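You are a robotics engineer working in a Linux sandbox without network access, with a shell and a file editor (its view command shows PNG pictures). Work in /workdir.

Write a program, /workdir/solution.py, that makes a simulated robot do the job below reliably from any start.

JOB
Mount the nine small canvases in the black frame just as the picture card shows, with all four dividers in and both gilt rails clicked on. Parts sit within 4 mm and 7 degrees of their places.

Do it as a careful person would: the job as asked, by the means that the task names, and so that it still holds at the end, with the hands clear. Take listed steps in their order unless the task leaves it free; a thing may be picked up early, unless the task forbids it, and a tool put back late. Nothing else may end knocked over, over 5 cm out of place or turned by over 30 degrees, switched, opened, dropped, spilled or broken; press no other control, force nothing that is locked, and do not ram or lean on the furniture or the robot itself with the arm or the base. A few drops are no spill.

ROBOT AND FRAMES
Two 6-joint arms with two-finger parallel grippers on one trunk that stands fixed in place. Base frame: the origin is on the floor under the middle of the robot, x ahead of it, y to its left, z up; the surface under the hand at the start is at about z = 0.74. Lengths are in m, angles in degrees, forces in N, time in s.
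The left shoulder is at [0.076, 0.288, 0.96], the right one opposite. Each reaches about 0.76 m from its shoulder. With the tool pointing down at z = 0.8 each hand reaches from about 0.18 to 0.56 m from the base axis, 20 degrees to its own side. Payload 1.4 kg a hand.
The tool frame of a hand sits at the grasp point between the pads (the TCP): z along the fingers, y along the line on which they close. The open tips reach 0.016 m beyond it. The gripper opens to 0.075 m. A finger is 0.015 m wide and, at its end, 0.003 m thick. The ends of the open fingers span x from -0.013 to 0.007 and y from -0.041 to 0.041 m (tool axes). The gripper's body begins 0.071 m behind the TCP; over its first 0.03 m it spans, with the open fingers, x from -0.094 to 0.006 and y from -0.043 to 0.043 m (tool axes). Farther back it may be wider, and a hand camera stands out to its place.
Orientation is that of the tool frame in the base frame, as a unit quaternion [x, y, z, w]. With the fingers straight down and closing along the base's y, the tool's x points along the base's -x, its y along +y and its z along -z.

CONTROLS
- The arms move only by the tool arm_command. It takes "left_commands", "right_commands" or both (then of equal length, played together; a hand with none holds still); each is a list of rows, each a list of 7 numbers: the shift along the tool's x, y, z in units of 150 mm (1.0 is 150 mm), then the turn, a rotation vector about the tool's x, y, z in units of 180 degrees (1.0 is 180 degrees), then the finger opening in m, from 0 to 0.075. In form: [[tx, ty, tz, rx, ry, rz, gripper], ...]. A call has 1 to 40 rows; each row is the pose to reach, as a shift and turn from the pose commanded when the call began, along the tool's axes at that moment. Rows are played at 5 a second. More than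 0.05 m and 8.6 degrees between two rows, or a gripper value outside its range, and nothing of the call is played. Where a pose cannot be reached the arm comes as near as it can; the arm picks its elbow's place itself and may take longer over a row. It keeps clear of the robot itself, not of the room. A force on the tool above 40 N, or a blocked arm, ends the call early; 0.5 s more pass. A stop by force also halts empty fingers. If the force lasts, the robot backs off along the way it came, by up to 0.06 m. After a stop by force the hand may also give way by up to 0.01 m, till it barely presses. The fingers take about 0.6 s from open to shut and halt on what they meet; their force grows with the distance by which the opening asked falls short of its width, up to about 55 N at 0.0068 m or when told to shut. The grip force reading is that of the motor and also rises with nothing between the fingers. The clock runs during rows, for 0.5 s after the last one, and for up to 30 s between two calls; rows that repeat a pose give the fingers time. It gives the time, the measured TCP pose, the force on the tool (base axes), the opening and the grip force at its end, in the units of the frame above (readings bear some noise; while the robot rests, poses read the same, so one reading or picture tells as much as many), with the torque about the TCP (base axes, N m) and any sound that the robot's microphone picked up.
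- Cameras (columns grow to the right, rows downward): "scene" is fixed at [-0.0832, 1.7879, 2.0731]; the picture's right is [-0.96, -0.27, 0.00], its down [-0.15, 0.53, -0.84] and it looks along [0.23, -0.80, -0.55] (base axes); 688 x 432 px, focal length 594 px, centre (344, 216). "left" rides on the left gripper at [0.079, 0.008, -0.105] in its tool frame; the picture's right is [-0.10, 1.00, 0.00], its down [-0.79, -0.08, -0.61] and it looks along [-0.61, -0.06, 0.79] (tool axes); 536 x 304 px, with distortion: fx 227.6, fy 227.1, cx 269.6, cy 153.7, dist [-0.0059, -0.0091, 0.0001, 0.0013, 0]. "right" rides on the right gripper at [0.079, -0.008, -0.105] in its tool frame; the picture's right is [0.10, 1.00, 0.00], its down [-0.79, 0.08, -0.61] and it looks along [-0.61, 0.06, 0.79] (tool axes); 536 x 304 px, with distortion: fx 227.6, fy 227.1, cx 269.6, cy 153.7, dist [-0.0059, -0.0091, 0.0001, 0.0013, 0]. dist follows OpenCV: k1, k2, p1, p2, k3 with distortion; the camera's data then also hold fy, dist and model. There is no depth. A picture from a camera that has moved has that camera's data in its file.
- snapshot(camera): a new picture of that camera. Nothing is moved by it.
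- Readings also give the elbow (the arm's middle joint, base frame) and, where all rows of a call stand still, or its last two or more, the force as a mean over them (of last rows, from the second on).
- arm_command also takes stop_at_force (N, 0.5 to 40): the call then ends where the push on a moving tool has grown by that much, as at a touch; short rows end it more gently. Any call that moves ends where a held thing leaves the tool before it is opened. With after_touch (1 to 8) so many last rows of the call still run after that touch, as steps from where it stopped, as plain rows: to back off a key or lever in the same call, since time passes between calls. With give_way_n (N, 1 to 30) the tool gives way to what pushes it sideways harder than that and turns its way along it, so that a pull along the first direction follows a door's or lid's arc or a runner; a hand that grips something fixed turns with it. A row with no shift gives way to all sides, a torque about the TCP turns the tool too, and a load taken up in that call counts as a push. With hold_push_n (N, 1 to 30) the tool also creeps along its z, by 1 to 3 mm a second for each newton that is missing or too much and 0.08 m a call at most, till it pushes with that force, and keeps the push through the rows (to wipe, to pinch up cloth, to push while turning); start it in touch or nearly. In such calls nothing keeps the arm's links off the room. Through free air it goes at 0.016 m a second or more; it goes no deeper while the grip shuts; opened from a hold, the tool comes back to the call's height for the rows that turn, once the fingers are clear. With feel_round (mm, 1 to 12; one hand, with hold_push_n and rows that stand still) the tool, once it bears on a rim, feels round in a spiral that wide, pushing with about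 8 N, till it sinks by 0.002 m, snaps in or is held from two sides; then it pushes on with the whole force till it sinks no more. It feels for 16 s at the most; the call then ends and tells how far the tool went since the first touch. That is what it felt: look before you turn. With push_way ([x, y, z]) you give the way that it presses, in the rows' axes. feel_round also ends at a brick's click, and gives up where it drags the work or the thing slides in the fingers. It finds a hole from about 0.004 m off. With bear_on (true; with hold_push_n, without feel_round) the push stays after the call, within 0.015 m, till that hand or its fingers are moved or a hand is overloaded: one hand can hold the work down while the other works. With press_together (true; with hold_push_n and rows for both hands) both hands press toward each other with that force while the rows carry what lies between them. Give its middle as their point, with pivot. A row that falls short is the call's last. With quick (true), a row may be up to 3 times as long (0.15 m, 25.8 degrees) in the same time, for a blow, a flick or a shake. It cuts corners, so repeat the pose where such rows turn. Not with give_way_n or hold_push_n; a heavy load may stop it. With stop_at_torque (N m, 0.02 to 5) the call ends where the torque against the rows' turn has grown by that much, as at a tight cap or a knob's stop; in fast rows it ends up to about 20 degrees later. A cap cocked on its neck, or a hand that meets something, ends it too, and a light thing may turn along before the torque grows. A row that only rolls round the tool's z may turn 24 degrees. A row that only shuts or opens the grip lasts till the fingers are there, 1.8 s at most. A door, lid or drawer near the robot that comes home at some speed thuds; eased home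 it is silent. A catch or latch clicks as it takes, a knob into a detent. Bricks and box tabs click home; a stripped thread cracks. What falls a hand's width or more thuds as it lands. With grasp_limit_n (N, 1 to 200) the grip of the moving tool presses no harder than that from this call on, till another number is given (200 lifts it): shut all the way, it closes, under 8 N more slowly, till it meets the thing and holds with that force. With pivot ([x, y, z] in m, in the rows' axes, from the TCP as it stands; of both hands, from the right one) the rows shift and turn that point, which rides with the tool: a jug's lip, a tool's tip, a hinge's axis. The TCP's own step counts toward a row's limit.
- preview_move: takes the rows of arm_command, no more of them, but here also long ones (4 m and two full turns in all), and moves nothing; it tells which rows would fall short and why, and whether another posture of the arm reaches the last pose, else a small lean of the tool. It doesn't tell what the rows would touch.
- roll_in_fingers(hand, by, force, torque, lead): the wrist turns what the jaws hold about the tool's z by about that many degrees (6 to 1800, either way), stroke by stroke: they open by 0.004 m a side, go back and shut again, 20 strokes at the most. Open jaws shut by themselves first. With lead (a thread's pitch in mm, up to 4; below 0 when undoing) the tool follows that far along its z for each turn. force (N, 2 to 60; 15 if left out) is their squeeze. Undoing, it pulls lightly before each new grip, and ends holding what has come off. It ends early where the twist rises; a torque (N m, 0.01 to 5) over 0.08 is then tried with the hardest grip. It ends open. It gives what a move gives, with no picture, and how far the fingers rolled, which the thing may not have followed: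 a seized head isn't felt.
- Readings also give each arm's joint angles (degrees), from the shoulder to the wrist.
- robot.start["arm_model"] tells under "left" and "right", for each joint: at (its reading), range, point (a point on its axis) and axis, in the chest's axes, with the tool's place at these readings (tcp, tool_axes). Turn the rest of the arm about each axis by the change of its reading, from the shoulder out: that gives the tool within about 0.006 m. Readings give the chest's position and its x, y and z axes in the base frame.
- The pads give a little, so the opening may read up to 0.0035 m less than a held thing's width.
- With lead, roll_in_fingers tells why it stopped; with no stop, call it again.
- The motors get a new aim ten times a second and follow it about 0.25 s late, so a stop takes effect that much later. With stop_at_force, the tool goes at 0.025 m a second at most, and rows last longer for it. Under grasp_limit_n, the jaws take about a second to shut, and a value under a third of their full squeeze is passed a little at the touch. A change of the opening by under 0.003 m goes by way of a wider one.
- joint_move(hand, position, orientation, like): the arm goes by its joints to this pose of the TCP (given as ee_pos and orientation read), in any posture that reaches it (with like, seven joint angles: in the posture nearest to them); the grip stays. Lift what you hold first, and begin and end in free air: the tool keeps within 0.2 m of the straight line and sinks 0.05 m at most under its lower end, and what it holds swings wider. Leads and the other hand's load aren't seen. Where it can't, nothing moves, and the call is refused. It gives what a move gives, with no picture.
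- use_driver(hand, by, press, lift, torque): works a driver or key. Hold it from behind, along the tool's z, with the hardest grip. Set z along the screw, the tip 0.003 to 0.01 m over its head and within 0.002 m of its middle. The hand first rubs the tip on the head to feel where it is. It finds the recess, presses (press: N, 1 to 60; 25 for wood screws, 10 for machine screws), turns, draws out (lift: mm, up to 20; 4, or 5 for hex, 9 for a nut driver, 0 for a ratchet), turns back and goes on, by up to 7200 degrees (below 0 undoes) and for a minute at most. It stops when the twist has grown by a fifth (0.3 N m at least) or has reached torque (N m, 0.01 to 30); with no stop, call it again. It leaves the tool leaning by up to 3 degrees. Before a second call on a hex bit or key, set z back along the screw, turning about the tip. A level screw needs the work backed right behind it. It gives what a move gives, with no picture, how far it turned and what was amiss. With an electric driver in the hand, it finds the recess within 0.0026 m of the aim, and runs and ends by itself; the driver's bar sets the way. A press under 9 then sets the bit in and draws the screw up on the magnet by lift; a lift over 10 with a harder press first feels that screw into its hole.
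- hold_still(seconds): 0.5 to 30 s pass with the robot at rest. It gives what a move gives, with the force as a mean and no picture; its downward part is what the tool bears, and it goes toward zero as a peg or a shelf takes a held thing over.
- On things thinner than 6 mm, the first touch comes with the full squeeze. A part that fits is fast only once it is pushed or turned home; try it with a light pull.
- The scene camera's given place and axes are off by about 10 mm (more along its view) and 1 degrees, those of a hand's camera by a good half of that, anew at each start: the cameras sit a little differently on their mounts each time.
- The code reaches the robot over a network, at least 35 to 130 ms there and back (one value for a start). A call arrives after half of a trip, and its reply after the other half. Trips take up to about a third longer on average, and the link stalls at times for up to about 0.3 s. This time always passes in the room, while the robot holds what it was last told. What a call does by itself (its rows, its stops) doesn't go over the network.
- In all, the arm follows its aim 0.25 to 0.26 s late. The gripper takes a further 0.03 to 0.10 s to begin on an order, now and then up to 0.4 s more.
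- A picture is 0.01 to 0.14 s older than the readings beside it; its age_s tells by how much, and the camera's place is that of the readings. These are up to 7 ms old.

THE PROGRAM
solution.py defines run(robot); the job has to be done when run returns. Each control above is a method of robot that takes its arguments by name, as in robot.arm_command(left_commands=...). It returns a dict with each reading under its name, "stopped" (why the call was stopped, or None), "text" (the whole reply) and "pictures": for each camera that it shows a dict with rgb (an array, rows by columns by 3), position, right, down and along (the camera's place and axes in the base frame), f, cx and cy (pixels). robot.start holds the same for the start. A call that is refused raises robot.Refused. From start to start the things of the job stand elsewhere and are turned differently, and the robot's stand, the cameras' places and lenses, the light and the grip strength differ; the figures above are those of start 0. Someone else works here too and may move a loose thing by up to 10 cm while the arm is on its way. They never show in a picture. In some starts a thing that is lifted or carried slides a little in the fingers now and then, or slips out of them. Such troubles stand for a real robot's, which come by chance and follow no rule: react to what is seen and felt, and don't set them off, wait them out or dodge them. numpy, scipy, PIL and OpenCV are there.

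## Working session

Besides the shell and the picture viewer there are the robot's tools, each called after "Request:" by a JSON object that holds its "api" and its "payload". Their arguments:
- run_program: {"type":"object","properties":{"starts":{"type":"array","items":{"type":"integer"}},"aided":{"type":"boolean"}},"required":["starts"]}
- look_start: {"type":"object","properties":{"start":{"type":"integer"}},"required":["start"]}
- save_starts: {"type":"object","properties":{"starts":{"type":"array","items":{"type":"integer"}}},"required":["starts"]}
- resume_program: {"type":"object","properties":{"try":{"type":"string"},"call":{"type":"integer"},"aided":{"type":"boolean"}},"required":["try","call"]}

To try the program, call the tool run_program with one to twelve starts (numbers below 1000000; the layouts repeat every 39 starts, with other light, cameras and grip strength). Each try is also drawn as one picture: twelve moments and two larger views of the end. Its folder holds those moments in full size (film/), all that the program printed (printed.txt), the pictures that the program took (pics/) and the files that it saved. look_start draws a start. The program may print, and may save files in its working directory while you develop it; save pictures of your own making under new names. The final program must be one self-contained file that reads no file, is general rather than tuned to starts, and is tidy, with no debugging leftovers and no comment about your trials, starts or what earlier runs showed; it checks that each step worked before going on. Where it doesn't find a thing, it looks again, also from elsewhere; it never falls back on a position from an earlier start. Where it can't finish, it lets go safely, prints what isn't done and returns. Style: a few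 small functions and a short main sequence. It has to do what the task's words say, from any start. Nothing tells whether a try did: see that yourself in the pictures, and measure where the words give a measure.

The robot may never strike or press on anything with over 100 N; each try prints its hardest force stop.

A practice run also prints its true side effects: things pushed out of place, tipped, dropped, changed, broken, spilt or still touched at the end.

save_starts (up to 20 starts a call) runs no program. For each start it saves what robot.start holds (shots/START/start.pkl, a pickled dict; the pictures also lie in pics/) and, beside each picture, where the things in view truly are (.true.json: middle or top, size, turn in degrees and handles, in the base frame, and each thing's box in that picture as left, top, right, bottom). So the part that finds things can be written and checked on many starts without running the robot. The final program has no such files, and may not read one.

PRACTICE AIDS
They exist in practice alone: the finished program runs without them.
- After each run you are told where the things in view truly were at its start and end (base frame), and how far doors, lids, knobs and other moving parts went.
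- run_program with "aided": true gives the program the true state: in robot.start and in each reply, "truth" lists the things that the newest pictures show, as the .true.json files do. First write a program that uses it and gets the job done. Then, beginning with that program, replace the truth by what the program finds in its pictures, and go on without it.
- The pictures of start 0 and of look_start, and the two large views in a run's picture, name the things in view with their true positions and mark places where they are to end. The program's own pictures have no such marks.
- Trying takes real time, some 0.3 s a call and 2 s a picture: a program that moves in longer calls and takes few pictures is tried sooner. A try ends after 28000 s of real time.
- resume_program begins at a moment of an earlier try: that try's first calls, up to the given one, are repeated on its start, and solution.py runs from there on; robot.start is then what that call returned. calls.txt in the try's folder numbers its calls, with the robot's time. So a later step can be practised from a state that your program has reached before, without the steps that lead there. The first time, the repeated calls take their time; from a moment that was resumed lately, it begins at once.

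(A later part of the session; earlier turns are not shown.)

```bash
cd /workdir && cat src/40_arm.py src/45_plan.py
```

```text
# ---------------------------------------------------------------- one arm

OPEN, TIP = 0.075, 0.016
STIFFNESS = np.array([80, 80, 80, 40, 10, 10])
MOST_TRIM = np.repeat([0.007, 2.5], 3)
HULL = np.array([(x, side * y, z) for side in (1, -1) for x, y, z in (
    (0, 0.03, 0.016), (-0.045, 0.045, -0.03), (-0.094, 0.05, -0.068), (0.006, 0.05, -0.06),
    (0.111, 0.015, -0.105), (-0.075, 0.03, -0.2), (-0.015, 0.03, -0.2))])


def stirred(rows, radii):
    """The rows with small level circles laid over them, which free the joints from friction."""
    phases = 2 * np.pi * np.arange(len(rows)) / 3
    return [shift(*(T[:3, 3] + (radius * np.cos(phase), radius * np.sin(phase), 0)))
            @ turn(0, 0, 150 * radius * np.cos(0.75 * phase)) @ pose(T[:3, :3])
            for T, radius, phase in zip(rows, radii, phases)]


def in_steps(start, poses):
    """The poses, with more between them where a step is too long for one row."""
    rows = [start]
    for T in poses:
        step = to_vector(inverse(rows[-1]) @ T)
        count = int(max(np.linalg.norm(step[:3]) / 0.048, np.linalg.norm(step[3:]) / 8.2)) + 1
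        rows += [rows[-1] @ from_vector(step * (k + 1) / count) for k in range(count)]
    return rows[1:]


def facing(point, yaw, lean, away, angle):
    """The hand whose camera sees a point from that far, at an angle to the fingers' line."""
    hand, a = hand_at(0, 0, 0, yaw, lean), np.radians(angle)
    seen = np.array([0.079 - away * np.sin(a), 0, -0.105 + away * np.cos(a)])
    return shift(*(point - apply(hand, seen))) @ hand


LOOKS = np.array([facing(np.zeros(3), *choice) for choice in itertools.product(
    range(0, 360, 15), (-10, 0, 12, 24, 36), (0.19, 0.23, 0.27, 0.32, 0.38, 0.45), (7, 14, 21, 28))])


class Arm:
    """Moves one hand in true coordinates: the motors' readings corrected by joint offsets."""

    def __init__(self, robot, name, side, sounds):
        self.robot, self.name, self.side, self.sounds = robot, name, side, sounds
        self.base = self.read_base = np.array([0.06, 0.3 * side, 0.96])
        self.offsets, self.opening, self.trim = np.zeros(6), OPEN, np.zeros(6)
        self.card, self.glare, self.load = flat(2, 0, BENCH, -90), KDTree([(9, 9)]), np.zeros((0, 3))
        self.note(robot.start)
        self.first = self.aim = self.reading
        self.goal = self.hand
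        lens = robot.start['pictures'][name]
        axes = Rotation.from_matrix(np.c_[lens['right'], lens['down'], lens['along']]).as_matrix()
        self.mount = inverse(self.reading) @ pose(axes, lens['position'])

    def note(self, reply):
        self.reply, self.gap = reply, reply[self.name + '_finger_gap']
        self.reading = pose(Rotation.from_quat(reply[self.name + '_orientation']).as_matrix(),
                            reply[self.name + '_ee_pos'])
        self.listen(reply)

    def listen(self, reply):
        self.sounds += re.findall('snap|pop', str(reply.get('heard')))

    def corrected(self, T):
        return forward(self.base, joints(self.read_base, T) + self.offsets)

    def as_read(self, T):
        return forward(self.read_base, joints(self.base, T) - self.offsets)

    @property
    def hand(self):
        return self.corrected(self.reading)

    def reaches(self, T):
        return margin(self.base, T, self.offsets)

    def rooms(self, T, taper=50):
        """How far the hand and its load are from the robot's body and from the card."""
        points = carried(T, np.r_[HULL, self.load])
        body = np.minimum(room_to_trunk(T), points[..., len(HULL):, 0].min(-1, initial=1) - 0.18)
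        return np.array([body, room_to_card(self.card, points, taper) - 0.005])

    def around(self, radius, swing, z, yaw, lean):
        """A pose round the shoulder; angles count outward, to the arm's own side."""
        x, y, _ = apply(flat(*self.base, swing * self.side), np.array([radius, 0, 0]))
        return hand_at(x, y, z, yaw * self.side, lean)

    def within(self, T, spare=8, room=0.018):
        """The pose, drawn in until the arm reaches it, and kept off the robot and the card."""
        for _ in range(80):
            out, (at_body, at_card) = (T[:3, 3] - self.base) * [1, 1, 0], self.rooms(T, 2.5) < (room, 0.01)
            if at_body or at_card:
                T = shift(0.003 * at_body, 0, 0.002 * at_card) @ shift(*-0.003 * at_card * self.card[:3, 1]) @ T
            elif self.reaches(T) < spare:
                T = shift(*(unit(out) * 0.005 * np.sign(0.3 - np.linalg.norm(out)) - (0, 0, 0.002 * (T[2, 3] > 0.9)))) @ T
            else:
                break
        return T

    def vantage(self, points, rate=lambda eyes: 0):
        """A pose from which the points show clear of the fingers; rate weighs the camera's place."""
        hands = shift(*points.mean(0)) @ LOOKS
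        cameras = hands @ self.mount
        seen = np.einsum('nji,nkj->nki', cameras[:, :3, :3], points - cameras[:, None, :3, 3])
        across, down = np.abs(seen[..., 0]) / seen[..., 2], seen[..., 1] / seen[..., 2]
        hidden = (across > 1.05) | (down < -0.6) | (down > np.clip(across - 0.2, -0.15, 0.3))
        eyes = cameras[:, :3, 3] - points.mean(0)
        hidden |= points[:, 0] + (cameras[:, None, 0, 3] - points[:, 0]) * 0.12 / eyes[:, 2:] < 0.16
        cost = (8 * hidden.mean(1) + 10 * np.linalg.norm(eyes, axis=1) + rate(eyes)
                + 6 * np.maximum(0.7 - unit(eyes)[:, 2], 0)
                + np.abs(joints(self.base, hands)[:, 5] - joints(self.base, self.goal)[5]) / 300)
        free = (self.reaches(hands) > 8) & (self.rooms(hands, 2.5).min(0) > 0.018) & (hands[:, 2, 3] > BENCH + 0.07)
        return self.within(hands[np.argmin(cost + 100 * ~free - np.minimum(self.reaches(hands), 0))])

    def look(self):
        reply = self.robot.snapshot(camera=self.name)
        self.listen(reply)
        return View(reply['pictures'][self.name], self.hand, self.mount, self.gap)

    def play(self, poses):
        """Plays true poses, one a row. A row that falls short ends its call; the rest follow."""
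        least = min(self.reaches(self.goal), 1.5)
        aims = [shift(*self.trim[:3] + T[:3, 3]) @ turn(*self.trim[3:]) @ pose(T[:3, :3])
                for T in poses]
        aims = [T if self.reaches(T) > least - 0.5 else self.within(T, least, -1) for T in aims]
        if self.reaches(np.array(aims)).min() < min(least, 0) - 3:
            raise Trouble(f'the {self.name} arm does not reach there')
        self.goal = poses[-1] if self.reaches(poses[-1]) > least - 0.5 else aims[-1]
        aims, shortfalls = [self.as_read(T) for T in aims], 0
        while aims:
            aims = in_steps(self.aim, aims)
            rows = [[*(to_vector(inverse(self.aim) @ T) / np.repeat([0.15, 180], 3)), self.opening]
                    for T in aims[:40]]
            self.note(self.robot.arm_command(**{self.name + '_commands': rows}))
            short, stopped = re.search(r'out of reach\D*(\d+)', self.reply['text']), self.reply['stopped']
            done, shortfalls = int(short[1]) if short else len(rows), shortfalls + bool(short)
            self.aim, aims = aims[done - 1], aims[done:]
            if short or stopped:
                self.aim = self.reading
                self.anchor()
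            if shortfalls > 8 or stopped:
                self.goal, self.trim = self.hand, np.zeros(6)
                raise Trouble(f"the {self.name} arm is stopped: {stopped or 'no room'}")

    def anchor(self):
        """Rows count from the last aim, which a call that ends early blurs: this sets it anew."""
        say('    anchor', self.name, mm(inverse(self.aim) @ self.reading))  # DEV
        with contextlib.suppress(self.robot.Refused):
            self.note(self.robot.joint_move(
                hand=self.name, position=self.aim[:3, 3].tolist(), like=list(self.reply[self.name + '_joint angles']),
                orientation=Rotation.from_matrix(self.aim[:3, :3]).as_quat().tolist()))
            say('    anchored', mm(inverse(self.aim) @ self.reading))  # DEV

    def polar(self, T):
        x, y, z = T[:3, 3] - self.base
        swing = np.degrees(np.arctan2(y, x))
        upright = turn(0, 0, -swing) @ T @ turn(0, 180, 0)
        return np.r_[np.hypot(x, y), swing, z,
                     Rotation.from_matrix(upright[:3, :3]).as_euler('ZYX', degrees=True)]

    def path(self, start, end, step):
        """Rows from one pose to another, swinging round the shoulder."""
        a, b = self.polar(start), self.polar(end)
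        length = np.linalg.norm([b[0] - a[0], np.radians(b[1] - a[1]) * max(a[0], b[0]), b[2] - a[2]])
        angle = np.linalg.norm(np.abs(b[3:] - a[3:] + [b[1] - a[1], 0, 0])) + abs(b[1] - a[1]) / 4
        return [flat(*self.base, swing) @ flat(r, 0, z, yaw) @ turn(0, lean, 0) @ turn(side, 0, 0)
                @ turn(0, 180, 0) for r, swing, z, yaw, lean, side
                in np.linspace(a, b, int(max(length / step, angle / 7)) + 2)[1:]]

    def move(self, T, step=0.012):
        self.play(self.path(self.goal, T, step) + [T])

    def travel(self, T):
        """Goes to a pose by a way that is high enough and within reach."""
        self.trim, self.goal = np.zeros(6), self.corrected(self.aim)
        rows, ends = [self.goal], np.array([self.goal, T])
        way = rows + self.path(self.goal, T, 0.025)
        spare, room = min(8, *self.reaches(ends)) - 0.01, self.rooms(ends)[0].min() - 1e-4
        for k, row in enumerate(way):
            ramp = 0.01 * min(k, len(way) - 1 - k)
            row = shift(0, 0, np.clip(BENCH + 0.095 - row[2, 3], 0, ramp)) @ row
            rows += self.path(rows[-1], self.within(row, spare, min(room + ramp, 0.025)), 0.035)
        self.play(rows[2:] + self.path(rows[-1], T, 0.015))
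        if np.linalg.norm((self.aim - self.reading)[:3, 3]) > 0.007:
            self.anchor()

    def settle(self, T, tolerance):
        """Comes to rest on a pose; what the readings still show as missing is made up for."""
        if self.reaches(T) < 3:
            raise Trouble(f'the {self.name} arm has no room to work there')
        rows, about = self.path(self.goal, T, 0.008), shift(*T[:3, 3])
        for radius, count in ((0.007, 15), (0.006, 12), (0.006, 12), (0.006, 12)):
            self.play(rows + stirred([T] * count, np.linspace(radius, 0, count)) + [T])
            miss = to_vector(inverse(about) @ self.hand @ inverse(T) @ about)
            say('      settle', mm(from_vector(miss)))  # DEV
            if np.hypot(*miss[:2]) < tolerance and abs(miss[2]) < 0.0015 and abs(miss[5]) < 600 * tolerance:
                break
            rows, self.trim = [], np.clip(self.trim - 0.7 * miss, -MOST_TRIM, MOST_TRIM)

    def pressed(self, T):
        """The shift of the aim for each newton that the soft arm is to press straight down."""
        q = joints(self.base, T)
        jacobian = np.array([forward(self.base, q + np.degrees(e))[:3, 3] - T[:3, 3]
                             for e in 1e-4 * np.eye(6)]).T / 1e-4
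        return -(jacobian / STIFFNESS) @ jacobian[2]

    def fingers(self, opening):
        self.opening = float(np.clip(opening, 0, OPEN))
        self.play([self.goal] * 4)

    def find_mount(self, views):
        """Finds where the camera truly sits from the outline of the open fingers."""
        shares = [(k, (j + 0.5) / n) for k, n in enumerate((14, 3, 2, 14, 12, 6)) for j in range(n)]
        points = np.array([FINGER_OUTLINE[k] * (1 - s) + FINGER_OUTLINE[k + 1] * s for k, s in shares])
        along = unit(np.array([FINGER_OUTLINE[k + 1] - FINGER_OUTLINE[k] for k, _ in shares]))
        points = points + [0, self.gap / 2, 0]
        points, along = np.r_[points, points * [1, -1, 1]], np.r_[along, along * [-1, 1, -1]]

        def pixels(offset, points=points):
            return views[0].project(apply(inverse(self.mount), points - offset))

        image = np.mean([view.sharp for view in views], 0)
        normals = unit(pixels(0, points + 1e-4 * along) - pixels(0))[:, ::-1] * [1, -1]
        brightness = np.log(cv2.GaussianBlur(image.mean(2), (0, 0), 1.1) + 10)
        grid = np.array(list(itertools.product(np.arange(-0.018, 0.019, 0.0015), repeat=3)))
        tried = pixels(grid[:, None])
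        steps = sample(brightness, tried + 2 * normals) - sample(brightness, tried - 2 * normals)
        offset = grid[np.clip(steps, -0.6, 0.6).mean(1).argmax()]
        for search in (4, 2, 2):
            found, strength = find_edges(image, pixels(offset), normals, np.ones_like(points), search)
            found, trust = pixels(offset) + found[:, None] * normals, np.minimum(strength / 40, 1)
            offset = least_squares(lambda o: trust * np.sum((found - pixels(o)) * normals, 1),
                                   offset, loss='cauchy', f_scale=0.5, x_scale=0.001).x
        self.mount = self.rough_mount = shift(*offset) @ self.mount

    def calibrate(self, sightings, frame):
        """Solves joint offsets, base and camera mount from (reading, frame in the camera) pairs;
        gives the frame's pose and the misfit. The hand's first reading anchors the base."""
        spread = np.array([0.6, 1, 1, 3, 2, 4, 1, 1, 90] + [0.0005] * 3 + [0.4] * 3 + [0.003] * 3)
        angles = [joints(self.read_base, reading) for reading, _ in sightings]
        first = joints(self.read_base, self.first)

        def errors(scaled):
            x = scaled * spread
            self.offsets = x[:6]
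            self.base = self.first[:3, 3] - forward(np.zeros(3), first + x[:6])[:3, 3] + x[15:]
            self.mount = shift(0, 0, TIP) @ from_vector(x[9:15]) @ shift(0, 0, -TIP) @ self.rough_mount
            misses = [to_vector(inverse(forward(self.base, q + x[:6])) @ frame @ flat(x[6], x[7], 0, x[8])
                                @ inverse(self.mount @ seen)) for q, (_, seen) in zip(angles, sightings)]
            return np.r_[np.ravel(misses / np.repeat([0.001, 0.25], 3)), scaled]

        best = least_squares(errors, np.zeros(len(spread)), loss='soft_l1').x
        misfit, x = np.sqrt(np.mean(errors(best)[:-len(spread)] ** 2)), best * spread
        self.goal = self.corrected(self.aim)
        return frame @ flat(x[6], x[7], 0, x[8]), misfit


# ---------------------------------------------------------------- planning grips

LIFT = shift(0, 0, 0.045)
TIP_CORNERS = np.array([(x, y, z) for x, z in ((0.0055, 0.0159), (-0.0073, 0.0124)) for y in (-0.002, 0.002)])


def tip_at(point, hand):
    """The hand turned like the given one, with the fingers' lowest corner at a point."""
    corners = TIP_CORNERS @ hand[:3, :3].T
    return pose(hand[:3, :3], point - [*corners[:, :2].mean(0), corners[:, 2].min()])


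def grips(shape):
    """Poses of the hand in a part's frame. Bars are held near one end, so that this end shows."""
    if shape is FRAME:
        return [turn(0, 0, side) @ tip_at(np.array([along, rim, 0.009]), hand_at(0, 0, 0, 0, lean))
                for side in (0, 90, 180, 270) for rim in (-0.107, 0.107) for along in (-0.06, 0) for lean in (0, 16, 32)]
    back = {SHORT: 0.058, LONG: 0.056, RAIL: 0.045}.get(shape)
    sides, leans = ((90, 270), range(0, 33, 8)) if back else ((0, 90, 180, 270), (-26, -13, 0, 10, 20, 30, 40))
    return [turn(0, 0, side) @ tip_at(np.array([-(back or 0.0003 * lean), 0, shape.height - 0.008]),
                                      hand_at(0, 0, 0, 0, lean)) for side in sides for lean in leans]


def width(shape):
    """What lies between the fingers."""
    return 0.0295 if shape is FRAME else 2 * shape.half[0]


def hand_points(opening):
    """Corners of the fingers, the gripper's body and the camera, in the tool frame."""
    fingers = [(x, opening / 2 + y, z) for z, front, thick in
               ((0.014, -0.008, 0.003), (0.004, -0.015, 0.005), (-0.012, -0.029, 0.008), (-0.03, -0.045, 0.015))
               for x, y in ((0.006, thick), (front, thick), (front, 0))]
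    body = [(x, y, z) for x, z in ((-0.094, -0.071), (0.096, -0.092), (0.111, -0.112)) for y in (0.012, 0.04)]
    points = np.array(fingers + body)
    return np.r_[points, points * [1, -1, 1]]


def outline(shape, room=0.0):
    """Points all over a part's underside, and some room round it."""
    x, y = (np.linspace(-half, half, int(half / 0.012) + 2) for half in shape.half + room)
    return np.array([(a, b, 0.004) for a in x for b in y])


def intrusion(poses, points, obstacles):
    """How deep the points, carried by each pose, reach into the obstacles (pose, half, height)."""
    world, depth = carried(poses, points), np.full(len(poses), -1.0)
    for T, half, height in obstacles:
        local = apply(inverse(T), world)
        inside = np.minimum((half - np.abs(local[..., :2])).min(2), height - local[..., 2])
        depth = np.maximum(depth, inside.max(1))
    return depth


def effort(arm, hands):
    """How awkward it is for an arm to work at each of these poses."""
    spare = np.minimum(arm.reaches(hands), arm.reaches(LIFT @ hands))
    room = np.minimum(arm.rooms(hands), arm.rooms(LIFT @ hands)).min(0)
    lean = np.degrees(np.arccos(np.clip(-hands[..., 2, 2], -1, 1)))
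    cost = (np.maximum(24 - spare, 0) / 10) ** 2 + (lean / 24) ** 2 + np.maximum(0.03 - room, 0) / 0.006
    cost = cost + 2.5 * (arm.glare.query(hands[..., :2, 3])[0] < 0.05)
    return np.where((spare > 6) & (room > 0), cost, np.inf)


def plan_hop(arms, shape, now, goals, spots, obstacles, failures):
    """The first move on the cheapest way from now to one of the goals, maybe by way of spots
    where the part is set down and taken anew: (cost, arm, grip, target, is it the goal).
    The more failures there were, the more the choice of grip is varied."""
    options = [(arm, G) for arm in arms for G in grips(shape)]
    first, last = np.zeros((2, len(options)))
    ends, between = np.zeros(len(options), int), np.zeros((len(options), len(spots)))
    for k, (arm, G) in enumerate(options):
        cramped = intrusion((now @ G)[None], hand_points(width(shape) + 0.012), obstacles)[0]
        first[k] = effort(arm, now @ G) + max(cramped + 0.003, 0) / 0.001
        far = np.linalg.norm((np.array(goals) @ G)[:, :2, 3] - arm.base[:2], axis=1) - 0.52
        at_goals = 2 * effort(arm, np.array(goals) @ G) + (shape in DIVIDERS) * np.maximum(far, 0) / 0.015
        last[k], ends[k] = at_goals.min(), at_goals.argmin()
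        between[k] = effort(arm, np.array(spots) @ G) if len(spots) else 0
    ahead = np.full(len(spots), np.inf)
    for _ in range(3):
        onward = np.minimum(last, (between + ahead).min(1, initial=np.inf))
        ahead = 2 + (between + onward[:, None]).min(0)
    total = first[:, None] + np.c_[last, between + ahead]
    whim = max(failures - 1, 0) * np.random.default_rng(failures).random((len(options), 1))
    k, way = np.unravel_index(np.argmin(total + whim), total.shape)
    return total[k, way], *options[k], spots[way - 1] if way else goals[ends[k]], way == 0
```

```bash
cd /workdir && cat src/50_bench.py
```

```text
# ---------------------------------------------------------------- what lies where

SEARCH = ((0.28, -45, 0.96, -30, 0), (0.42, -35, 0.96, -30, 0), (0.42, -25, 0.96, -10, 15),
          (0.22, -30, 0.96, -60, -8), (0.45, -40, 0.96, -45, 15))
SURVEY = ((0.28, -50, 0.94, -20, -8), (0.42, -30, 0.94, -15, 6), (0.42, -4, 0.94, 0, 6),
          (0.42, 22, 0.94, 10, 6), (0.22, 40, 0.94, 10, -8), (0.2, -10, 0.94, 0, -8))
CLOSER = tuple((radius, swing, 0.88, swing + 30, lean) for radius, lean in ((0.5, 12), (0.36, 0), (0.24, -8))
               for swing in (-45, -15, 15))
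CARD_VIEWS = ((0.33, -25, 1.02, -28, 45), (0.4, -35, 0.98, -20, 45), (0.4, -10, 1.0, -45, 45))
CALIBRATION = ((0, 0, 0.3), (-60, 0, 0.25), (-25, 22, 0.3), (0, 28, 0.42), (0, 10, 0.42), (0, 22, 0.24),
               (60, 0, 0.25), (0, 0, 0.21))
PARKED = (0.26, 55, 0.96, 55, 0)


class Part:
    """A loose part has a pose on the bench; a mounted one has a place in the frame."""

    def __init__(self, shape):
        self.shape, self.pose, self.place = shape, None, None
        self.just_found, self.askew, self.moves, self.misses, self.failures = False, False, 0, 0, 0


class Bench:
    """The two arms and what they have seen of the frame, the card and the parts."""

    def __init__(self, robot):
        self.sounds, self.hold = [], None
        self.arms = self.left, self.right = Arm(robot, 'left', 1, self.sounds), Arm(robot, 'right', -1, self.sounds)
        self.parts = [Part(shape) for shape in (*DIVIDERS, *DIVIDERS, *CANVASES, RAIL, RAIL)]
        self.places = {SHORT: [flat(x, 0, 0.006, 0) for x in (-0.033, 0.033)],
                       LONG: [flat(0, y, 0.006, 90) for y in (-0.033, 0.033)],
                       RAIL: [flat(x, 0, 0.016, 0) for x in (-0.107, 0.107)]}
        self.frame, self.body, self.fixed, self.busy = None, FRAME, [], set(self.arms)
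        self.edge, self.span, self.hints, self.current, self.slides = None, None, [], None, 0

    @property
    def clicks(self):
        """How many rails are clicked on, by what has been heard."""
        return self.sounds.count('snap') - self.sounds.count('pop')

    def use(self, arm):
        """Parks the arms that are not this one."""
        for other in self.busy - {arm}:
            other.travel(other.around(*PARKED))
        self.busy = {arm} - {None}
        return arm

    def look_from(self, arm, choice):
        with contextlib.suppress(Trouble):
            self.use(arm).travel(arm.within(arm.around(*choice)))
        return arm.look()

    def look_at(self, points, rate=lambda eyes: 0):
        """A picture of the points by the arm that sees them best."""
        arm = min(self.arms, key=lambda arm: np.linalg.norm(points.mean(0) - arm.base) - 0.15 * (arm in self.busy))
        self.use(arm).opening = 0
        arm.travel(arm.vantage(points, rate))
        return arm.look()

    def set_place(self, part, place):
        """Notes that a part is mounted, or no longer; the frame's model then shows that."""
        part.place, bars, canvases = place, frame_boxes(), []
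        for other in self.parts:
            if other.place is not None:
                (bars if other.shape in BARS else canvases).extend(other.shape.boxes_at(other.place))
        self.body = Shape('frame', bars, 0.004, loose=canvases)

    def loose(self, but=None):
        return [part for part in self.parts if part.place is None and part.pose is not None and part is not but]

    def missing(self):
        return [part for part in self.parts if part.pose is None]

    def scene(self, part):
        """The bodies that may lie beside a part or hide it."""
        return [(self.body, self.frame)] + [(other.shape, other.pose) for other in self.loose(part)
                                            if distance(other.pose, part.pose) < 0.15]

    def obstacles(self, but=None):
        return (self.fixed + [(part.pose, part.shape.half, part.shape.height) for part in self.loose(but)]
                + [(self.frame @ part.place, part.shape.half, part.shape.height)
                   for part in self.parts if part.place is not None])

    def free_spots(self, part, avoid=()):
        """Poses where a part may be set down: on the bench, and for bars on the frame's rim."""
        shape = part.shape
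        poses = np.array([flat(x, y, BENCH, yaw_of(self.frame) + yaw)
                          for x in np.arange(max(self.edge + 0.04, 0.24), 0.52, 0.028)
                          for y in np.arange(-0.46, 0.44, 0.04)
                          for yaw in (range(0, 180, 15) if shape in BARS else range(0, 360, 30))])
        obstacles = self.obstacles(part) + [(T, FRAME.half, FRAME.height) for T in (self.frame, *avoid)]
        x, y, _ = np.moveaxis(carried(poses, outline(shape)), -1, 0)
        free = ((intrusion(poses, outline(shape), obstacles) < -0.018) & (x.min(1) > self.edge + 0.01)
                & (y.min(1) > self.span[0]) & (y.max(1) < self.span[1]))
        rims = np.array([self.frame @ flat(x, y, 0.016, 90) for x in (-0.011, 0.011) for y in (-0.112, 0.112)])
        rim_free = intrusion(rims, outline(shape), self.obstacles(part)) < -0.005
        return [*poses[free], *rims[rim_free & (shape in BARS and not len(avoid))]]

    def calibrate(self, arm):
        """Finds the frame, and from many views of it how the arm and its camera truly stand."""
        TAG[0] = 'calibrate'  # DEV
        views = [self.look_from(arm, choice) for choice in SEARCH[:3]]
        arm.find_mount(views)
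        arm.opening = 0
        for view in itertools.chain(views, (self.look_from(arm, choice) for choice in 2 * SEARCH)):
            frame, quality = find_frame(view, FRAME, view.on_plane([268, 110], BENCH)[0], 1)
            if quality < 0.6:
                continue
            centre, sightings, misfit = frame[:3, 3], [], np.inf
            bearing = np.degrees(np.arctan2(*(centre - arm.base)[1::-1]))
            for yaw, lean, away in CALIBRATION:
                arm.travel(arm.within(facing(centre, bearing + yaw, lean, away, 28)))
                view = arm.look()
                seen, quality = (view.fit(FRAME, frame, [0.015] * 3 + [4] * 3, (), (16, 10, 6, 4, 3, 2))
                                 if sightings else find_frame(view, FRAME, centre, 1))
                if quality > 0.5:
                    sightings.append((arm.reading, inverse(view.camera) @ seen))
                    frame, misfit = arm.calibrate(sightings, levelled(frame if sightings[1:] else seen, BENCH))
            say('calibrate', arm.name, len(sightings), '%.2f' % misfit, arm.offsets, mm(frame))  # DEV
            if len(sightings) >= 6 and misfit < 2.5:
                self.frame = frame
                return
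        raise Lost(f'the {arm.name} camera does not find the frame')

    def see_frame(self, view, held=()):
        """Corrects the frame's pose from a picture; tells whether it is where it was thought."""
        first = None
        for slack, searches in ((1, (12, 8, 5, 3, 2)), (3, (24, 20, 14, 10, 6, 4, 2))):
            seen, quality = view.fit(self.body, self.frame, (0.005 * slack, 0.005 * slack, 0.004, 1, 1, 1.5 * slack),
                                     held, searches)
            say('    frame %.2f' % quality, mm(inverse(self.frame) @ seen))  # DEV
            if quality > (0.47 if slack > 1 and distance(seen, first) < 0.001 else 0.55):
                self.frame = seen
                return True
            first = seen
        return False

    def heights_at(self, T):
        """The heights above the bench that a stray part may lie at here."""
        near = (distance(T, self.frame) < 0.24, any(distance(T, part.pose) < 0.1 for part in self.loose()))
        return BENCH + np.array([0.006, 0.016, 0.028] if near[0] else [0.011, 0.022] if near[1] else [])

    def find_frame_again(self, arm):
        """Looks for the frame from above; what the hand holds stays in it."""
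        TAG[0] = 'frame again'  # DEV
        for choice in 2 * SEARCH:
            view = self.look_from(arm, choice)
            frame, quality = find_frame(view, self.body, self.frame[:3, 3], 0.2, self.frame)
            say('  frame again %.2f' % quality)  # DEV
            if quality > 0.55:
                self.frame = frame
                return
        raise Lost('the frame is not found')

    def check_frame(self, points=outline(FRAME)[::7], rate=lambda eyes: 0):
        """A picture of points of the frame, in which the frame's pose is found anew."""
        view = self.look_at(apply(self.frame, points), rate)
        if not self.see_frame(view):
            self.find_frame_again(*self.busy)
            view = self.look_at(apply(self.frame, points), rate)
            self.see_frame(view)
        return view

    def read_card(self):
        TAG[0] = 'card'  # DEV
        views = []
        for choice in CARD_VIEWS:
            views += [self.look_from(arm, choice) for arm in (self.right, self.left)]
            card = find_card(views)
            order = read_card(views, card)
            if order:
                self.places.update({shape: [flat(*cell, 0.006, 0)] for shape, cell in zip(order, CELLS)})
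                self.left.card = self.right.card = card
                self.fixed.append((card @ shift(0.056, 0.018, 0), np.array([0.21, 0.098]), 0.265))
                return
        raise Lost('the picture card is not read')

    def detect(self, view, shapes, heights=lambda T: ()):
        """The sightings of these shapes in a picture that may be loose parts, best first."""
        middle = view.on_plane([268, 90], BENCH)[0]
        found = [seen for shape in CANVASES if shape in shapes for seen in find_canvas(view, shape, middle, 0.35, heights)]
        for kinds in (DIVIDERS, (RAIL,)):
            found += find_bars(view, kinds, middle, 0.3, heights) if set(shapes) & set(kinds) else []
        return sorted((seen for seen in found if seen.quality > 0.22
                       and 0.15 < seen.pose[0, 3] < 0.92 and abs(seen.pose[1, 3]) < 0.7
                       and room_to_card(self.left.card, np.linspace(seen.eye, seen.pose[:3, 3], 40)) > 0.017),
                      key=lambda seen: -seen.quality)

    def is_known(self, seen):
        """Whether a sighting shows a part whose place is known."""
        for part in self.parts:
            if part.pose is not None and (part.shape in BARS) == (seen.shape in BARS):
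                T = part.pose if part.place is None else self.frame @ part.place
                spots = np.array([seen.pose, sighted(seen.eye, seen.pose, T[2, 3])])[:, :3, 3]
                over = np.abs(apply(inverse(T), spots))[:, :2] < part.shape.half + (0.007, 0.015)
                alike = abs(T[:3, 0] @ seen.pose[:3, 0]) > 0.9 if seen.shape in BARS else seen.quality < 0.68
                if alike and over.all(1).any():
                    return True
        return False

    def adopt(self, found, doubt=0.0):
        """Gives the missing parts the poses of their sure sightings; returns the unsure ones."""
        for seen in found:
            part = next((part for part in self.missing() if part.shape is seen.shape), None)
            if part and seen.quality > (0.55 if part.shape in BARS else 0.68) - doubt and not self.is_known(seen):
                beside = [(self.frame, FRAME.half, 1)] + [(other.pose, other.shape.half, 1) for other in self.loose()]
                height = seen.pose[2, 3] - BENCH
                on_rest = part.shape in DIVIDERS and abs(height - REST_HEIGHT) < 0.005
                part.askew = (intrusion(seen.pose[None], outline(part.shape), beside)[0] > 0
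                              or (height > 0.005 and not on_rest))
                part.pose, part.just_found = seen.pose, doubt > 0
                if on_rest and not part.askew:
                    self.add_rest(part)
                say('  found', part.shape.name, mm(part.pose), '%.2f' % seen.quality, 'askew' * bool(part.askew))  # DEV
        wanted = [part.shape for part in self.missing()]
        return [seen for seen in found if seen.shape in wanted and not self.is_known(seen)]

    def add_rest(self, divider):
        self.fixed.append((levelled(divider.pose, BENCH), np.array([0.024, 0.075]), REST_HEIGHT))

    def survey(self):
        """Finds the parts, the rest under the dividers and the free part of the bench."""
        TAG[0] = 'survey'  # DEV
        views = {arm: [self.look_from(arm, choice) for choice in SURVEY] for arm in self.arms}
        found = sorted((seen for arm, shapes in zip(self.arms, (BARS, CANVASES)) for view in views[arm]
                        for seen in self.detect(view, shapes)), key=lambda seen: -seen.quality)
        rest, quality = find_rest(views[self.left], found)
        say('  rest %.2f' % quality, rest is not None and mm(rest))  # DEV
        if quality > 0.5:
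            for part, (_, place) in zip(self.parts, ON_REST):
                part.pose = rest @ place
                self.add_rest(part)
        self.hints = [seen.pose for seen in self.adopt(found)[:6]]
        self.locate()
        for part in self.parts: report(self, part, sum(views.values(), []))  # DEV
        self.edge = find_bench_edge(views[self.left] + views[self.right])
        self.left.glare = self.right.glare = find_glare(views[self.left] + views[self.right])
        ys = np.concatenate([apply(part.pose, outline(part.shape))[:, 1] for part in self.loose()])
        self.span = max(ys.min(), -0.5), min(ys.max() + 0.02, 0.5)
        for part in self.loose():
            if part.shape in DIVIDERS and part.pose[2, 3] < BENCH + 0.007:
                self.add_rest(part)

    def forget(self, part, hint):
        """Notes that a part has to be looked for. Those like it may have moved along with it."""
        alike = [other for other in self.loose(part) if other.shape is part.shape or {other.shape, part.shape} == set(DIVIDERS)]
        self.hints += [hint] + [other.pose for other in alike]
        for other in (part, *alike):
            other.pose = None

    def look_closely(self, T, earlier):
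        """A close picture of what lies round a pose, not from the directions of earlier ones."""
        size = 0.1 if any(part.shape in BARS for part in self.missing()) else 0.07
        square = np.array([(x, y, 0) for x in (-1, 1) for y in (-1, 1)])
        points = np.r_[size * square, 0.03 * square, 0.01 * square] + (*T[:2, 3], BENCH + 0.01)
        return self.look_at(points, lambda eyes: sum(3.0 * (unit(eyes) @ way > 0.94) for way in earlier))

    def locate(self):
        """Looks for the missing parts: near the hints first, then all over the bench."""
        TAG[0] = 'locate'  # DEV
        arms = self.arms if any(part.shape in BARS for part in self.missing()) else self.arms[::-1]
        stations = [(arm, choice) for choices in (SURVEY, CLOSER) for arm in arms for choice in choices]
        looks = []
        if any(part.shape in BARS for part in self.missing()):
            self.check_frame()
        while self.missing():
            shapes = [part.shape for part in self.missing()]
            if self.hints:
                T = self.hints.pop(0)
                earlier = [way for spot, way in looks if distance(spot, T) < 0.05]
                if len(earlier) < 2:
                    view = self.look_closely(T, earlier)
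                    looks.append((T, unit(view.camera[:3, 3] - T[:3, 3])))
                    self.hints += [seen.pose for seen in self.adopt(self.detect(view, shapes, self.heights_at), 0.14)[:1]]
            elif stations:
                found = self.detect(self.look_from(*stations.pop(0)), shapes, self.heights_at)
                self.hints = [seen.pose for seen in self.adopt(found)[:2]]
            else:
                raise Lost(f'a {shapes[0].name} is not found')
        self.hints = []
```

```bash
cd /workdir && sed -n 1,280p src/60_job.py
```

```text
# ---------------------------------------------------------------- handling the parts

# A stroke is a list of (rows, across, height over the rim, roll, pitch, push, stir, sweep) in mm,
# degrees and N. A divider dips one lower edge into its slots and is led against their walls.
DIVIDER_STROKE = ((0, -2, 5, 10, 0, 0, 3, 0), (6, -2, -1, 10, 1.2, 0.5, 3, 0), (7, -2, -2, 10, 1.8, 1.5, 2, 3.5),
                  (7, -2, -3, 10, 0.8, 2, 2, 3.5), (12, 5, -5, 10, 1.8, 2, 2, 3.5), (9, 2, -8, 2, 3.5, 2.5, 3, 3),
                  (6, 0, -10, 0, 4.5, 3, 3, 0), (3, 0, -10, 0, 4.5, 2, 0, 0))
CANVAS_STROKE = ((0, 0, 4, 0, 0, 0, 3, 0), (9, 0, -3, 0, 0, 0, 4, 0), (9, 0, -10, 0, 0, 1.5, 5, 0),
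                 (3, 0, -10, 0, 0, 1, 0, 0))
RAIL_STROKE = ((0, 0, 4, 0, 0, 0, 3, 0), (9, 0, -2, 0, 0.7, 0, 4, 0), (12, 0, -7, 0, 1.5, 1.5, 5, 2),
               (9, 0, -7, 0, 2, 8, 4, 0), (3, 0, -7, 0, 2, 8, 0, 0), (3, 0, -7, 0, 2, 1, 0, 0))
STROKES = {SHORT: (0.01, DIVIDER_STROKE), LONG: (0.005, DIVIDER_STROKE), RAIL: (0.007, RAIL_STROKE)}


class Hold:
    """A part in a hand. Its axes are turned so that x points the way that the hand faces."""

    def __init__(self, arm, part, grip):
        self.arm, self.part, self.shape = arm, part, part.shape
        self.facing = turn(0, 0, 90 * round(yaw_of(grip) / 90))
        self.in_hand = inverse(grip)

    @property
    def pose(self):
        return self.arm.hand @ self.in_hand

    @property
    def gripped(self):
        return abs(self.arm.gap - width(self.shape) + 0.001) < 0.0035

    def hand_for(self, T):
        return T @ inverse(self.in_hand)

    def spread(self, along, across, up, roll, pitch, yaw):
        crosswise = abs(self.facing[0, 0]) < 0.5
        return (across, along, up, pitch, roll, yaw) if crosswise else (along, across, up, roll, pitch, yaw)

    def see(self, view, others):
        """Corrects how the part lies in the fingers from a picture."""
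        if not self.gripped:
            raise Trouble(f'the {self.shape.name} is not in the fingers')
        if self.shape in BARS:
            spread = self.spread(0.002, 0.001, 0.0003, 0.3, 0.3, 1)
            seen, quality = view.fit(self.shape, self.pose, spread, others, (8, 5, 3, 2, 2))
        else:
            spread = self.spread(0.002, 0.001, 0.001, 0.5, 1.5, 1)
            slid = [shift(*x * self.facing[:3, 0]) for x in (-0.016, -0.008, 0.008, 0.016)]
            seen, quality = view.seek(self.shape, self.pose, spread, others, slid, 0.4)
        say('    held %.2f' % quality, mm(inverse(self.pose @ self.facing) @ seen @ self.facing), truth_of(view, self.shape, seen @ self.facing), 'n', view.n)  # DEV
        if quality > 0.4:
            self.in_hand = inverse(view.hand) @ seen
        self.arm.load = apply(self.in_hand, outline(self.shape))

    def level(self):
        """Takes the part to have turned level between the pads, as it does when pressed down."""
        about = levelled(self.arm.hand, self.arm.hand[2, 3] - 0.012)
        pitch = to_vector(inverse(about) @ self.pose @ self.facing)[4]
        self.in_hand = inverse(self.arm.hand) @ about @ turn(0, -pitch, 0) @ inverse(about) @ self.pose


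def release(bench):
    """Opens the fingers a little and lifts them off the part."""
    hold, bench.hold = bench.hold, None
    arm, hold.arm.load = hold.arm, np.zeros((0, 3))
    if hold.part.pose is not None:
        hold.part.pose = hold.pose
    arm.fingers(max(width(hold.shape), arm.gap) + 0.006)
    say('    opened', bench.sounds[-2:]) if hold.shape is RAIL else 0  # DEV
    arm.move(LIFT @ arm.goal)


def see_loose(bench, view, part):
    """Corrects a loose part's pose from close by; a part that is not there becomes a missing one."""
    shape, trusted, part.just_found = part.shape, part.just_found, False
    if shape in BARS:
        seen, quality = fit_bar(view, shape, part.pose, 0.004 if part.askew else 0.015, bench.scene(part))
        if not part.askew:
            quality = min(quality, 0.25 + view.slide(shape, seen, 0.003, 0.0015, bench.scene(part))[1])
    else:
        starts = [shift(x, y, 0) for x, y in itertools.product(np.linspace(-0.02, 0.02, 5), repeat=2)]
        seen, quality = view.seek(shape, part.pose, (0.01, 0.01, 0.005, 0.5, 0.5, 4), bench.scene(part), starts, 0.7)
        motifs = motif_turns(view, shape, seen) + [0.25, 0, 0, 0]
        seen, quality = seen @ turn(0, 0, 90 * motifs.argmax()), min(quality, 0.15 + motifs.max())
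    say('    loose %.2f' % quality, mm(inverse(part.pose) @ seen), 'ends %.2f' % view.slide(part.shape, seen, 0.003, 0.0015, bench.scene(part))[1] if part.shape in BARS else motifs, truth_of(view, part.shape, seen), 'n', view.n)  # DEV
    kind = divider_kind(view, seen) if shape in DIVIDERS and quality > 0.5 and not part.askew else shape
    others = [other for other in bench.loose(part) if other.shape is kind and kind is not shape]
    if others:
        say('  WRONG KIND')  # DEV
        bench.forget(part, part.pose)
        others[0].pose, others[0].askew = seen, False
    elif quality > 0.45:
        part.pose = seen
    elif not trusted:
        bench.forget(part, part.pose)
    return part.pose is not None


def close_in(bench, hold, grip):
    """Lowers the open fingers round a part by sight; gives how the part then lies off its aim."""
    arm, part = hold.arm, hold.part
    for _ in range(2):
        arm.settle(levelled(part.pose, part.pose[2, 3]) @ grip, 0.0015)
        view = arm.look()
        seen, quality = view.fit(part.shape, part.pose, (0.003, 0.003, 0.002, 0.3, 0.3, 2), bench.scene(part), (6, 4, 2, 2))
        part.pose = seen if quality > 0.4 else part.pose
        miss = to_vector(inverse(hold.pose @ hold.facing) @ part.pose @ hold.facing)
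        say('    at %.2f' % quality, mm(from_vector(miss)), truth_of(view, part.shape, part.pose), 'n', view.n)  # DEV
        if np.abs(miss[:3]).max() < 0.003:
            break
    return miss


def pick(bench, arm, part, grip):
    """Takes a part and lifts it; tells whether it lay where it was thought."""
    TAG[0] = 'pick ' + part.shape.name  # DEV
    shape, planned = part.shape, part.pose
    deeper = min(0.004 + 0.004 * part.misses, 0.014) if part.askew else 0.0015 * (part.misses > 0)
    grip = shift(0, 0, -deeper) @ grip
    openings = width(shape) + np.array([0.018, 0.012, 0.007])
    depths = [intrusion((planned @ grip)[None], hand_points(o), bench.obstacles(part))[0] for o in openings]
    opening = openings[np.argmin(np.maximum(depths, -0.003))]
    bench.use(arm).opening = OPEN if shape in DIVIDERS else opening
    arm.travel(LIFT @ planned @ grip)
    if (not see_loose(bench, arm.look(), part) or distance(part.pose, planned) > 0.015
            or np.abs(part.pose - planned)[:2, :2].max() > 0.15):
        return False
    if shape in DIVIDERS:
        arm.fingers(opening)
    hold = Hold(arm, part, grip)
    if part.askew:
        arm.settle(shift(0, 0, 0.016 + deeper) @ levelled(part.pose, part.pose[2, 3]) @ grip, 0.0015)
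        arm.move(levelled(part.pose, part.pose[2, 3]) @ grip, 0.004)
        miss = to_vector(inverse(hold.pose @ hold.facing) @ part.pose @ hold.facing)
    else:
        miss = close_in(bench, hold, grip)
        if miss[2] < -0.005:
            raise Trouble(f'the fingers do not get round the {shape.name}')
    hold.in_hand = inverse(grip) @ hold.facing @ from_vector(miss * [1, 0, 1, 0, 1, 0]) @ inverse(hold.facing)
    bench.hold = hold
    arm.fingers(0)
    say('    gap %.1f' % (arm.gap * 1000))  # DEV
    if not hold.gripped:
        part.misses += 1
        raise Trouble(f'the fingers missed the {shape.name}')
    arm.move(LIFT @ arm.goal)
    hold.see(arm.look(), bench.scene(part))
    return True


def line_up(bench, place, tolerance):
    """Brings the held part to a pose in the frame by sight; tells whether the frame was there."""
    hold, arm = bench.hold, bench.hold.arm
    for attempt in range(4):
        view = arm.look()
        if not bench.see_frame(view, [(hold.shape, hold.pose)]):
            return False
        hold.see(view, [(bench.body, bench.frame)])
        miss = to_vector(inverse(bench.frame @ place) @ hold.pose)
        say('   line up', attempt, mm(from_vector(miss)))  # DEV
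        if np.hypot(*miss[:2]) < tolerance and abs(miss[2]) < 0.002 and abs(np.radians(miss[5])) * hold.shape.half[1] < tolerance:
            break
        arm.settle(hold.hand_for(bench.frame @ place), 0.6 * tolerance)
    return True


def best_spot(bench):
    """The free spot on the bench that the held part is most easily set down on."""
    hold = bench.hold
    spots = np.array([T for T in bench.free_spots(hold.part) if T[2, 3] < BENCH + 0.008])
    return spots[np.argmin(effort(hold.arm, hold.hand_for(spots)) + 5 * np.linalg.norm(spots[:, :3, 3] - hold.pose[:3, 3], axis=1))]


def set_down(bench, spot):
    """Sets the held part down on the bench or the frame's rim."""
    hold, arm = bench.hold, bench.hold.arm
    TAG[0] = 'set down ' + hold.shape.name  # DEV
    arm.travel(hold.hand_for(LIFT @ spot))
    if spot[2, 3] > BENCH + 0.008:
        place = inverse(bench.frame) @ spot
        if not line_up(bench, shift(0, 0, 0.008) @ place, 0.002):
            bench.find_frame_again(arm)
            return set_down(bench, best_spot(bench))
        spot = bench.frame @ place
    else:
        arm.settle(hold.hand_for(shift(0, 0, 0.008) @ spot), 0.003)
    down = hold.hand_for(spot)
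    arm.play(stirred(arm.path(arm.goal, shift(*2 * arm.pressed(down)) @ down, 0.002), [0.003] * 20) + [shift(*arm.pressed(down)) @ down] * 2)
    say('   set down', mm(inverse(spot) @ hold.pose))  # DEV
    too_high = hold.pose[2, 3] > spot[2, 3] + 0.008
    release(bench)
    hold.part.pose, hold.part.askew, hold.part.misses = levelled(hold.part.pose, spot[2, 3]), False, 0
    if too_high:
        bench.fixed.append((levelled(spot, BENCH), np.array([0.01, 0.01]), 0.005))
        bench.forget(hold.part, spot)


def jog(bench, seat):
    """Shoves a divider to and fro between loose fingers, so that a raised end drops in."""
    hold, arm = bench.hold, bench.hold.arm
    arm.goal, arm.trim = arm.hand, np.zeros(6)
    arm.fingers(width(hold.shape) + 0.0016)
    rows = [hold.hand_for(seat @ shift(x, 0, 0.003)) for x in 0.0055 * np.sin(np.linspace(0, 2 * np.pi, 34))]
    arm.play(stirred(rows, [0.002] * len(rows)))


def insert(bench, place):
    """Lines the held part up with its place and works it in; tells whether it went down."""
    hold, arm = bench.hold, bench.hold.arm
    TAG[0] = 'insert ' + hold.shape.name  # DEV
    rim, keys = STROKES.get(hold.shape, (0.01, CANVAS_STROKE))
    rows = np.concatenate([np.linspace(a[1:], b[1:], b[0] + 1)[:-1] for a, b in zip(keys, keys[1:])])
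    wall = np.sign(apply(inverse(bench.frame @ place @ hold.facing), arm.base)[1])
    pivot = shift((inverse(hold.in_hand @ hold.facing))[0, 3], wall * hold.shape.half[0], 0.005 * (hold.shape is LONG))
    way = [place @ hold.facing @ shift(sweep / 1000 * np.sin(k * 0.9), wall * across / 1000, max(rim + height / 1000, 0))
           @ pivot @ turn(-wall * roll, pitch, 0) @ inverse(pivot) @ inverse(hold.facing)
           for k, (across, height, roll, pitch, _, _, sweep) in enumerate(rows)]
    arm.travel(hold.hand_for(LIFT @ bench.frame @ place))
    clicks = bench.clicks
    for attempt in range(3):
        if attempt:
            arm.move(hold.hand_for(shift(0, 0, 0.006) @ bench.frame @ way[0]))
        if not line_up(bench, way[0], 0.0007):
            arm.move(LIFT @ arm.goal)
            bench.find_frame_again(arm)
            return False
        give = arm.pressed(arm.hand)
        hands = [shift(*push * give) @ hold.hand_for(bench.frame @ T) for T, push in zip(way, rows[:, 4])]
        arm.play(stirred(hands, rows[:, 5] / 1000 * (1 + attempt / 2)))
        hold.level()
        view = arm.look()
        bench.see_frame(view, [(hold.shape, hold.pose)])
        miss = to_vector(inverse(bench.frame @ place @ hold.facing) @ hold.pose @ hold.facing)
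        say('   stroke', attempt, mm(from_vector(miss)), bench.sounds, truth_in_frame(view, hold.shape, place), 'n', view.n)  # DEV
        if hold.shape in DIVIDERS and miss[2] > 0.2 * rim:
            jog(bench, bench.frame @ place)
        if hold.shape in DIVIDERS or miss[2] < 0.45 * rim or bench.clicks > clicks:
            return True
        if hold.shape is RAIL:
            hold.in_hand = hold.in_hand @ shift(0, 0, np.clip(rim - miss[2], -0.004, 0.002))
    arm.move(LIFT @ arm.goal)
    return False


def press_home(bench, place, clicks):
    """Presses on a rail with the shut fingers until that many rails are clicked on."""
    TAG[0] = 'press'  # DEV
    for push in (8, 14):
        if bench.clicks >= clicks:
            return
        arm, grip = min(itertools.product(bench.arms, grips(RAIL)), key=lambda choice:
                        effort(choice[0], bench.frame @ place @ choice[1]) - (choice[0] in bench.busy))
        bench.use(arm).opening = 0
        arm.travel(LIFT @ bench.frame @ place @ grip)
        if not bench.see_frame(arm.look(), [(RAIL, bench.frame @ place)]):
            bench.find_frame_again(arm)
            continue
        top = shift(0, 0, 0.008) @ bench.frame @ place @ grip
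        arm.settle(shift(0, 0, 0.008) @ top, 0.002)
        forces = np.r_[np.linspace(0, push, 12), [push] * 4, np.linspace(push, 0, 4)]
        arm.play(stirred([shift(*force * arm.pressed(top)) @ top for force in forces], [0.002] * 20))
        say('   pressed', push, bench.sounds, mm(inverse(top) @ arm.hand))  # DEV
        arm.move(LIFT @ top)


def side_views(bench, place, points):
    """Two pictures of a place in the frame from either side, each with the frame's pose in it."""
    views = []
    for side in (1, -1):
        view = bench.check_frame(apply(place, points), lambda eyes: 4 * np.abs(
            unit(eyes) @ (bench.frame @ place)[:3, 0] - 0.5 * side))
        views.append((view, bench.frame))
    return views


def sits(bench, shape, place, views):
    """Whether a part sits in its place. An end that lies too high shows off to either side."""
    ends = np.array([(0, y, shape.height) for y in (-shape.half[1], shape.half[1])])
    offsets, slopes, qualities, motifs = [], [], [], []
```

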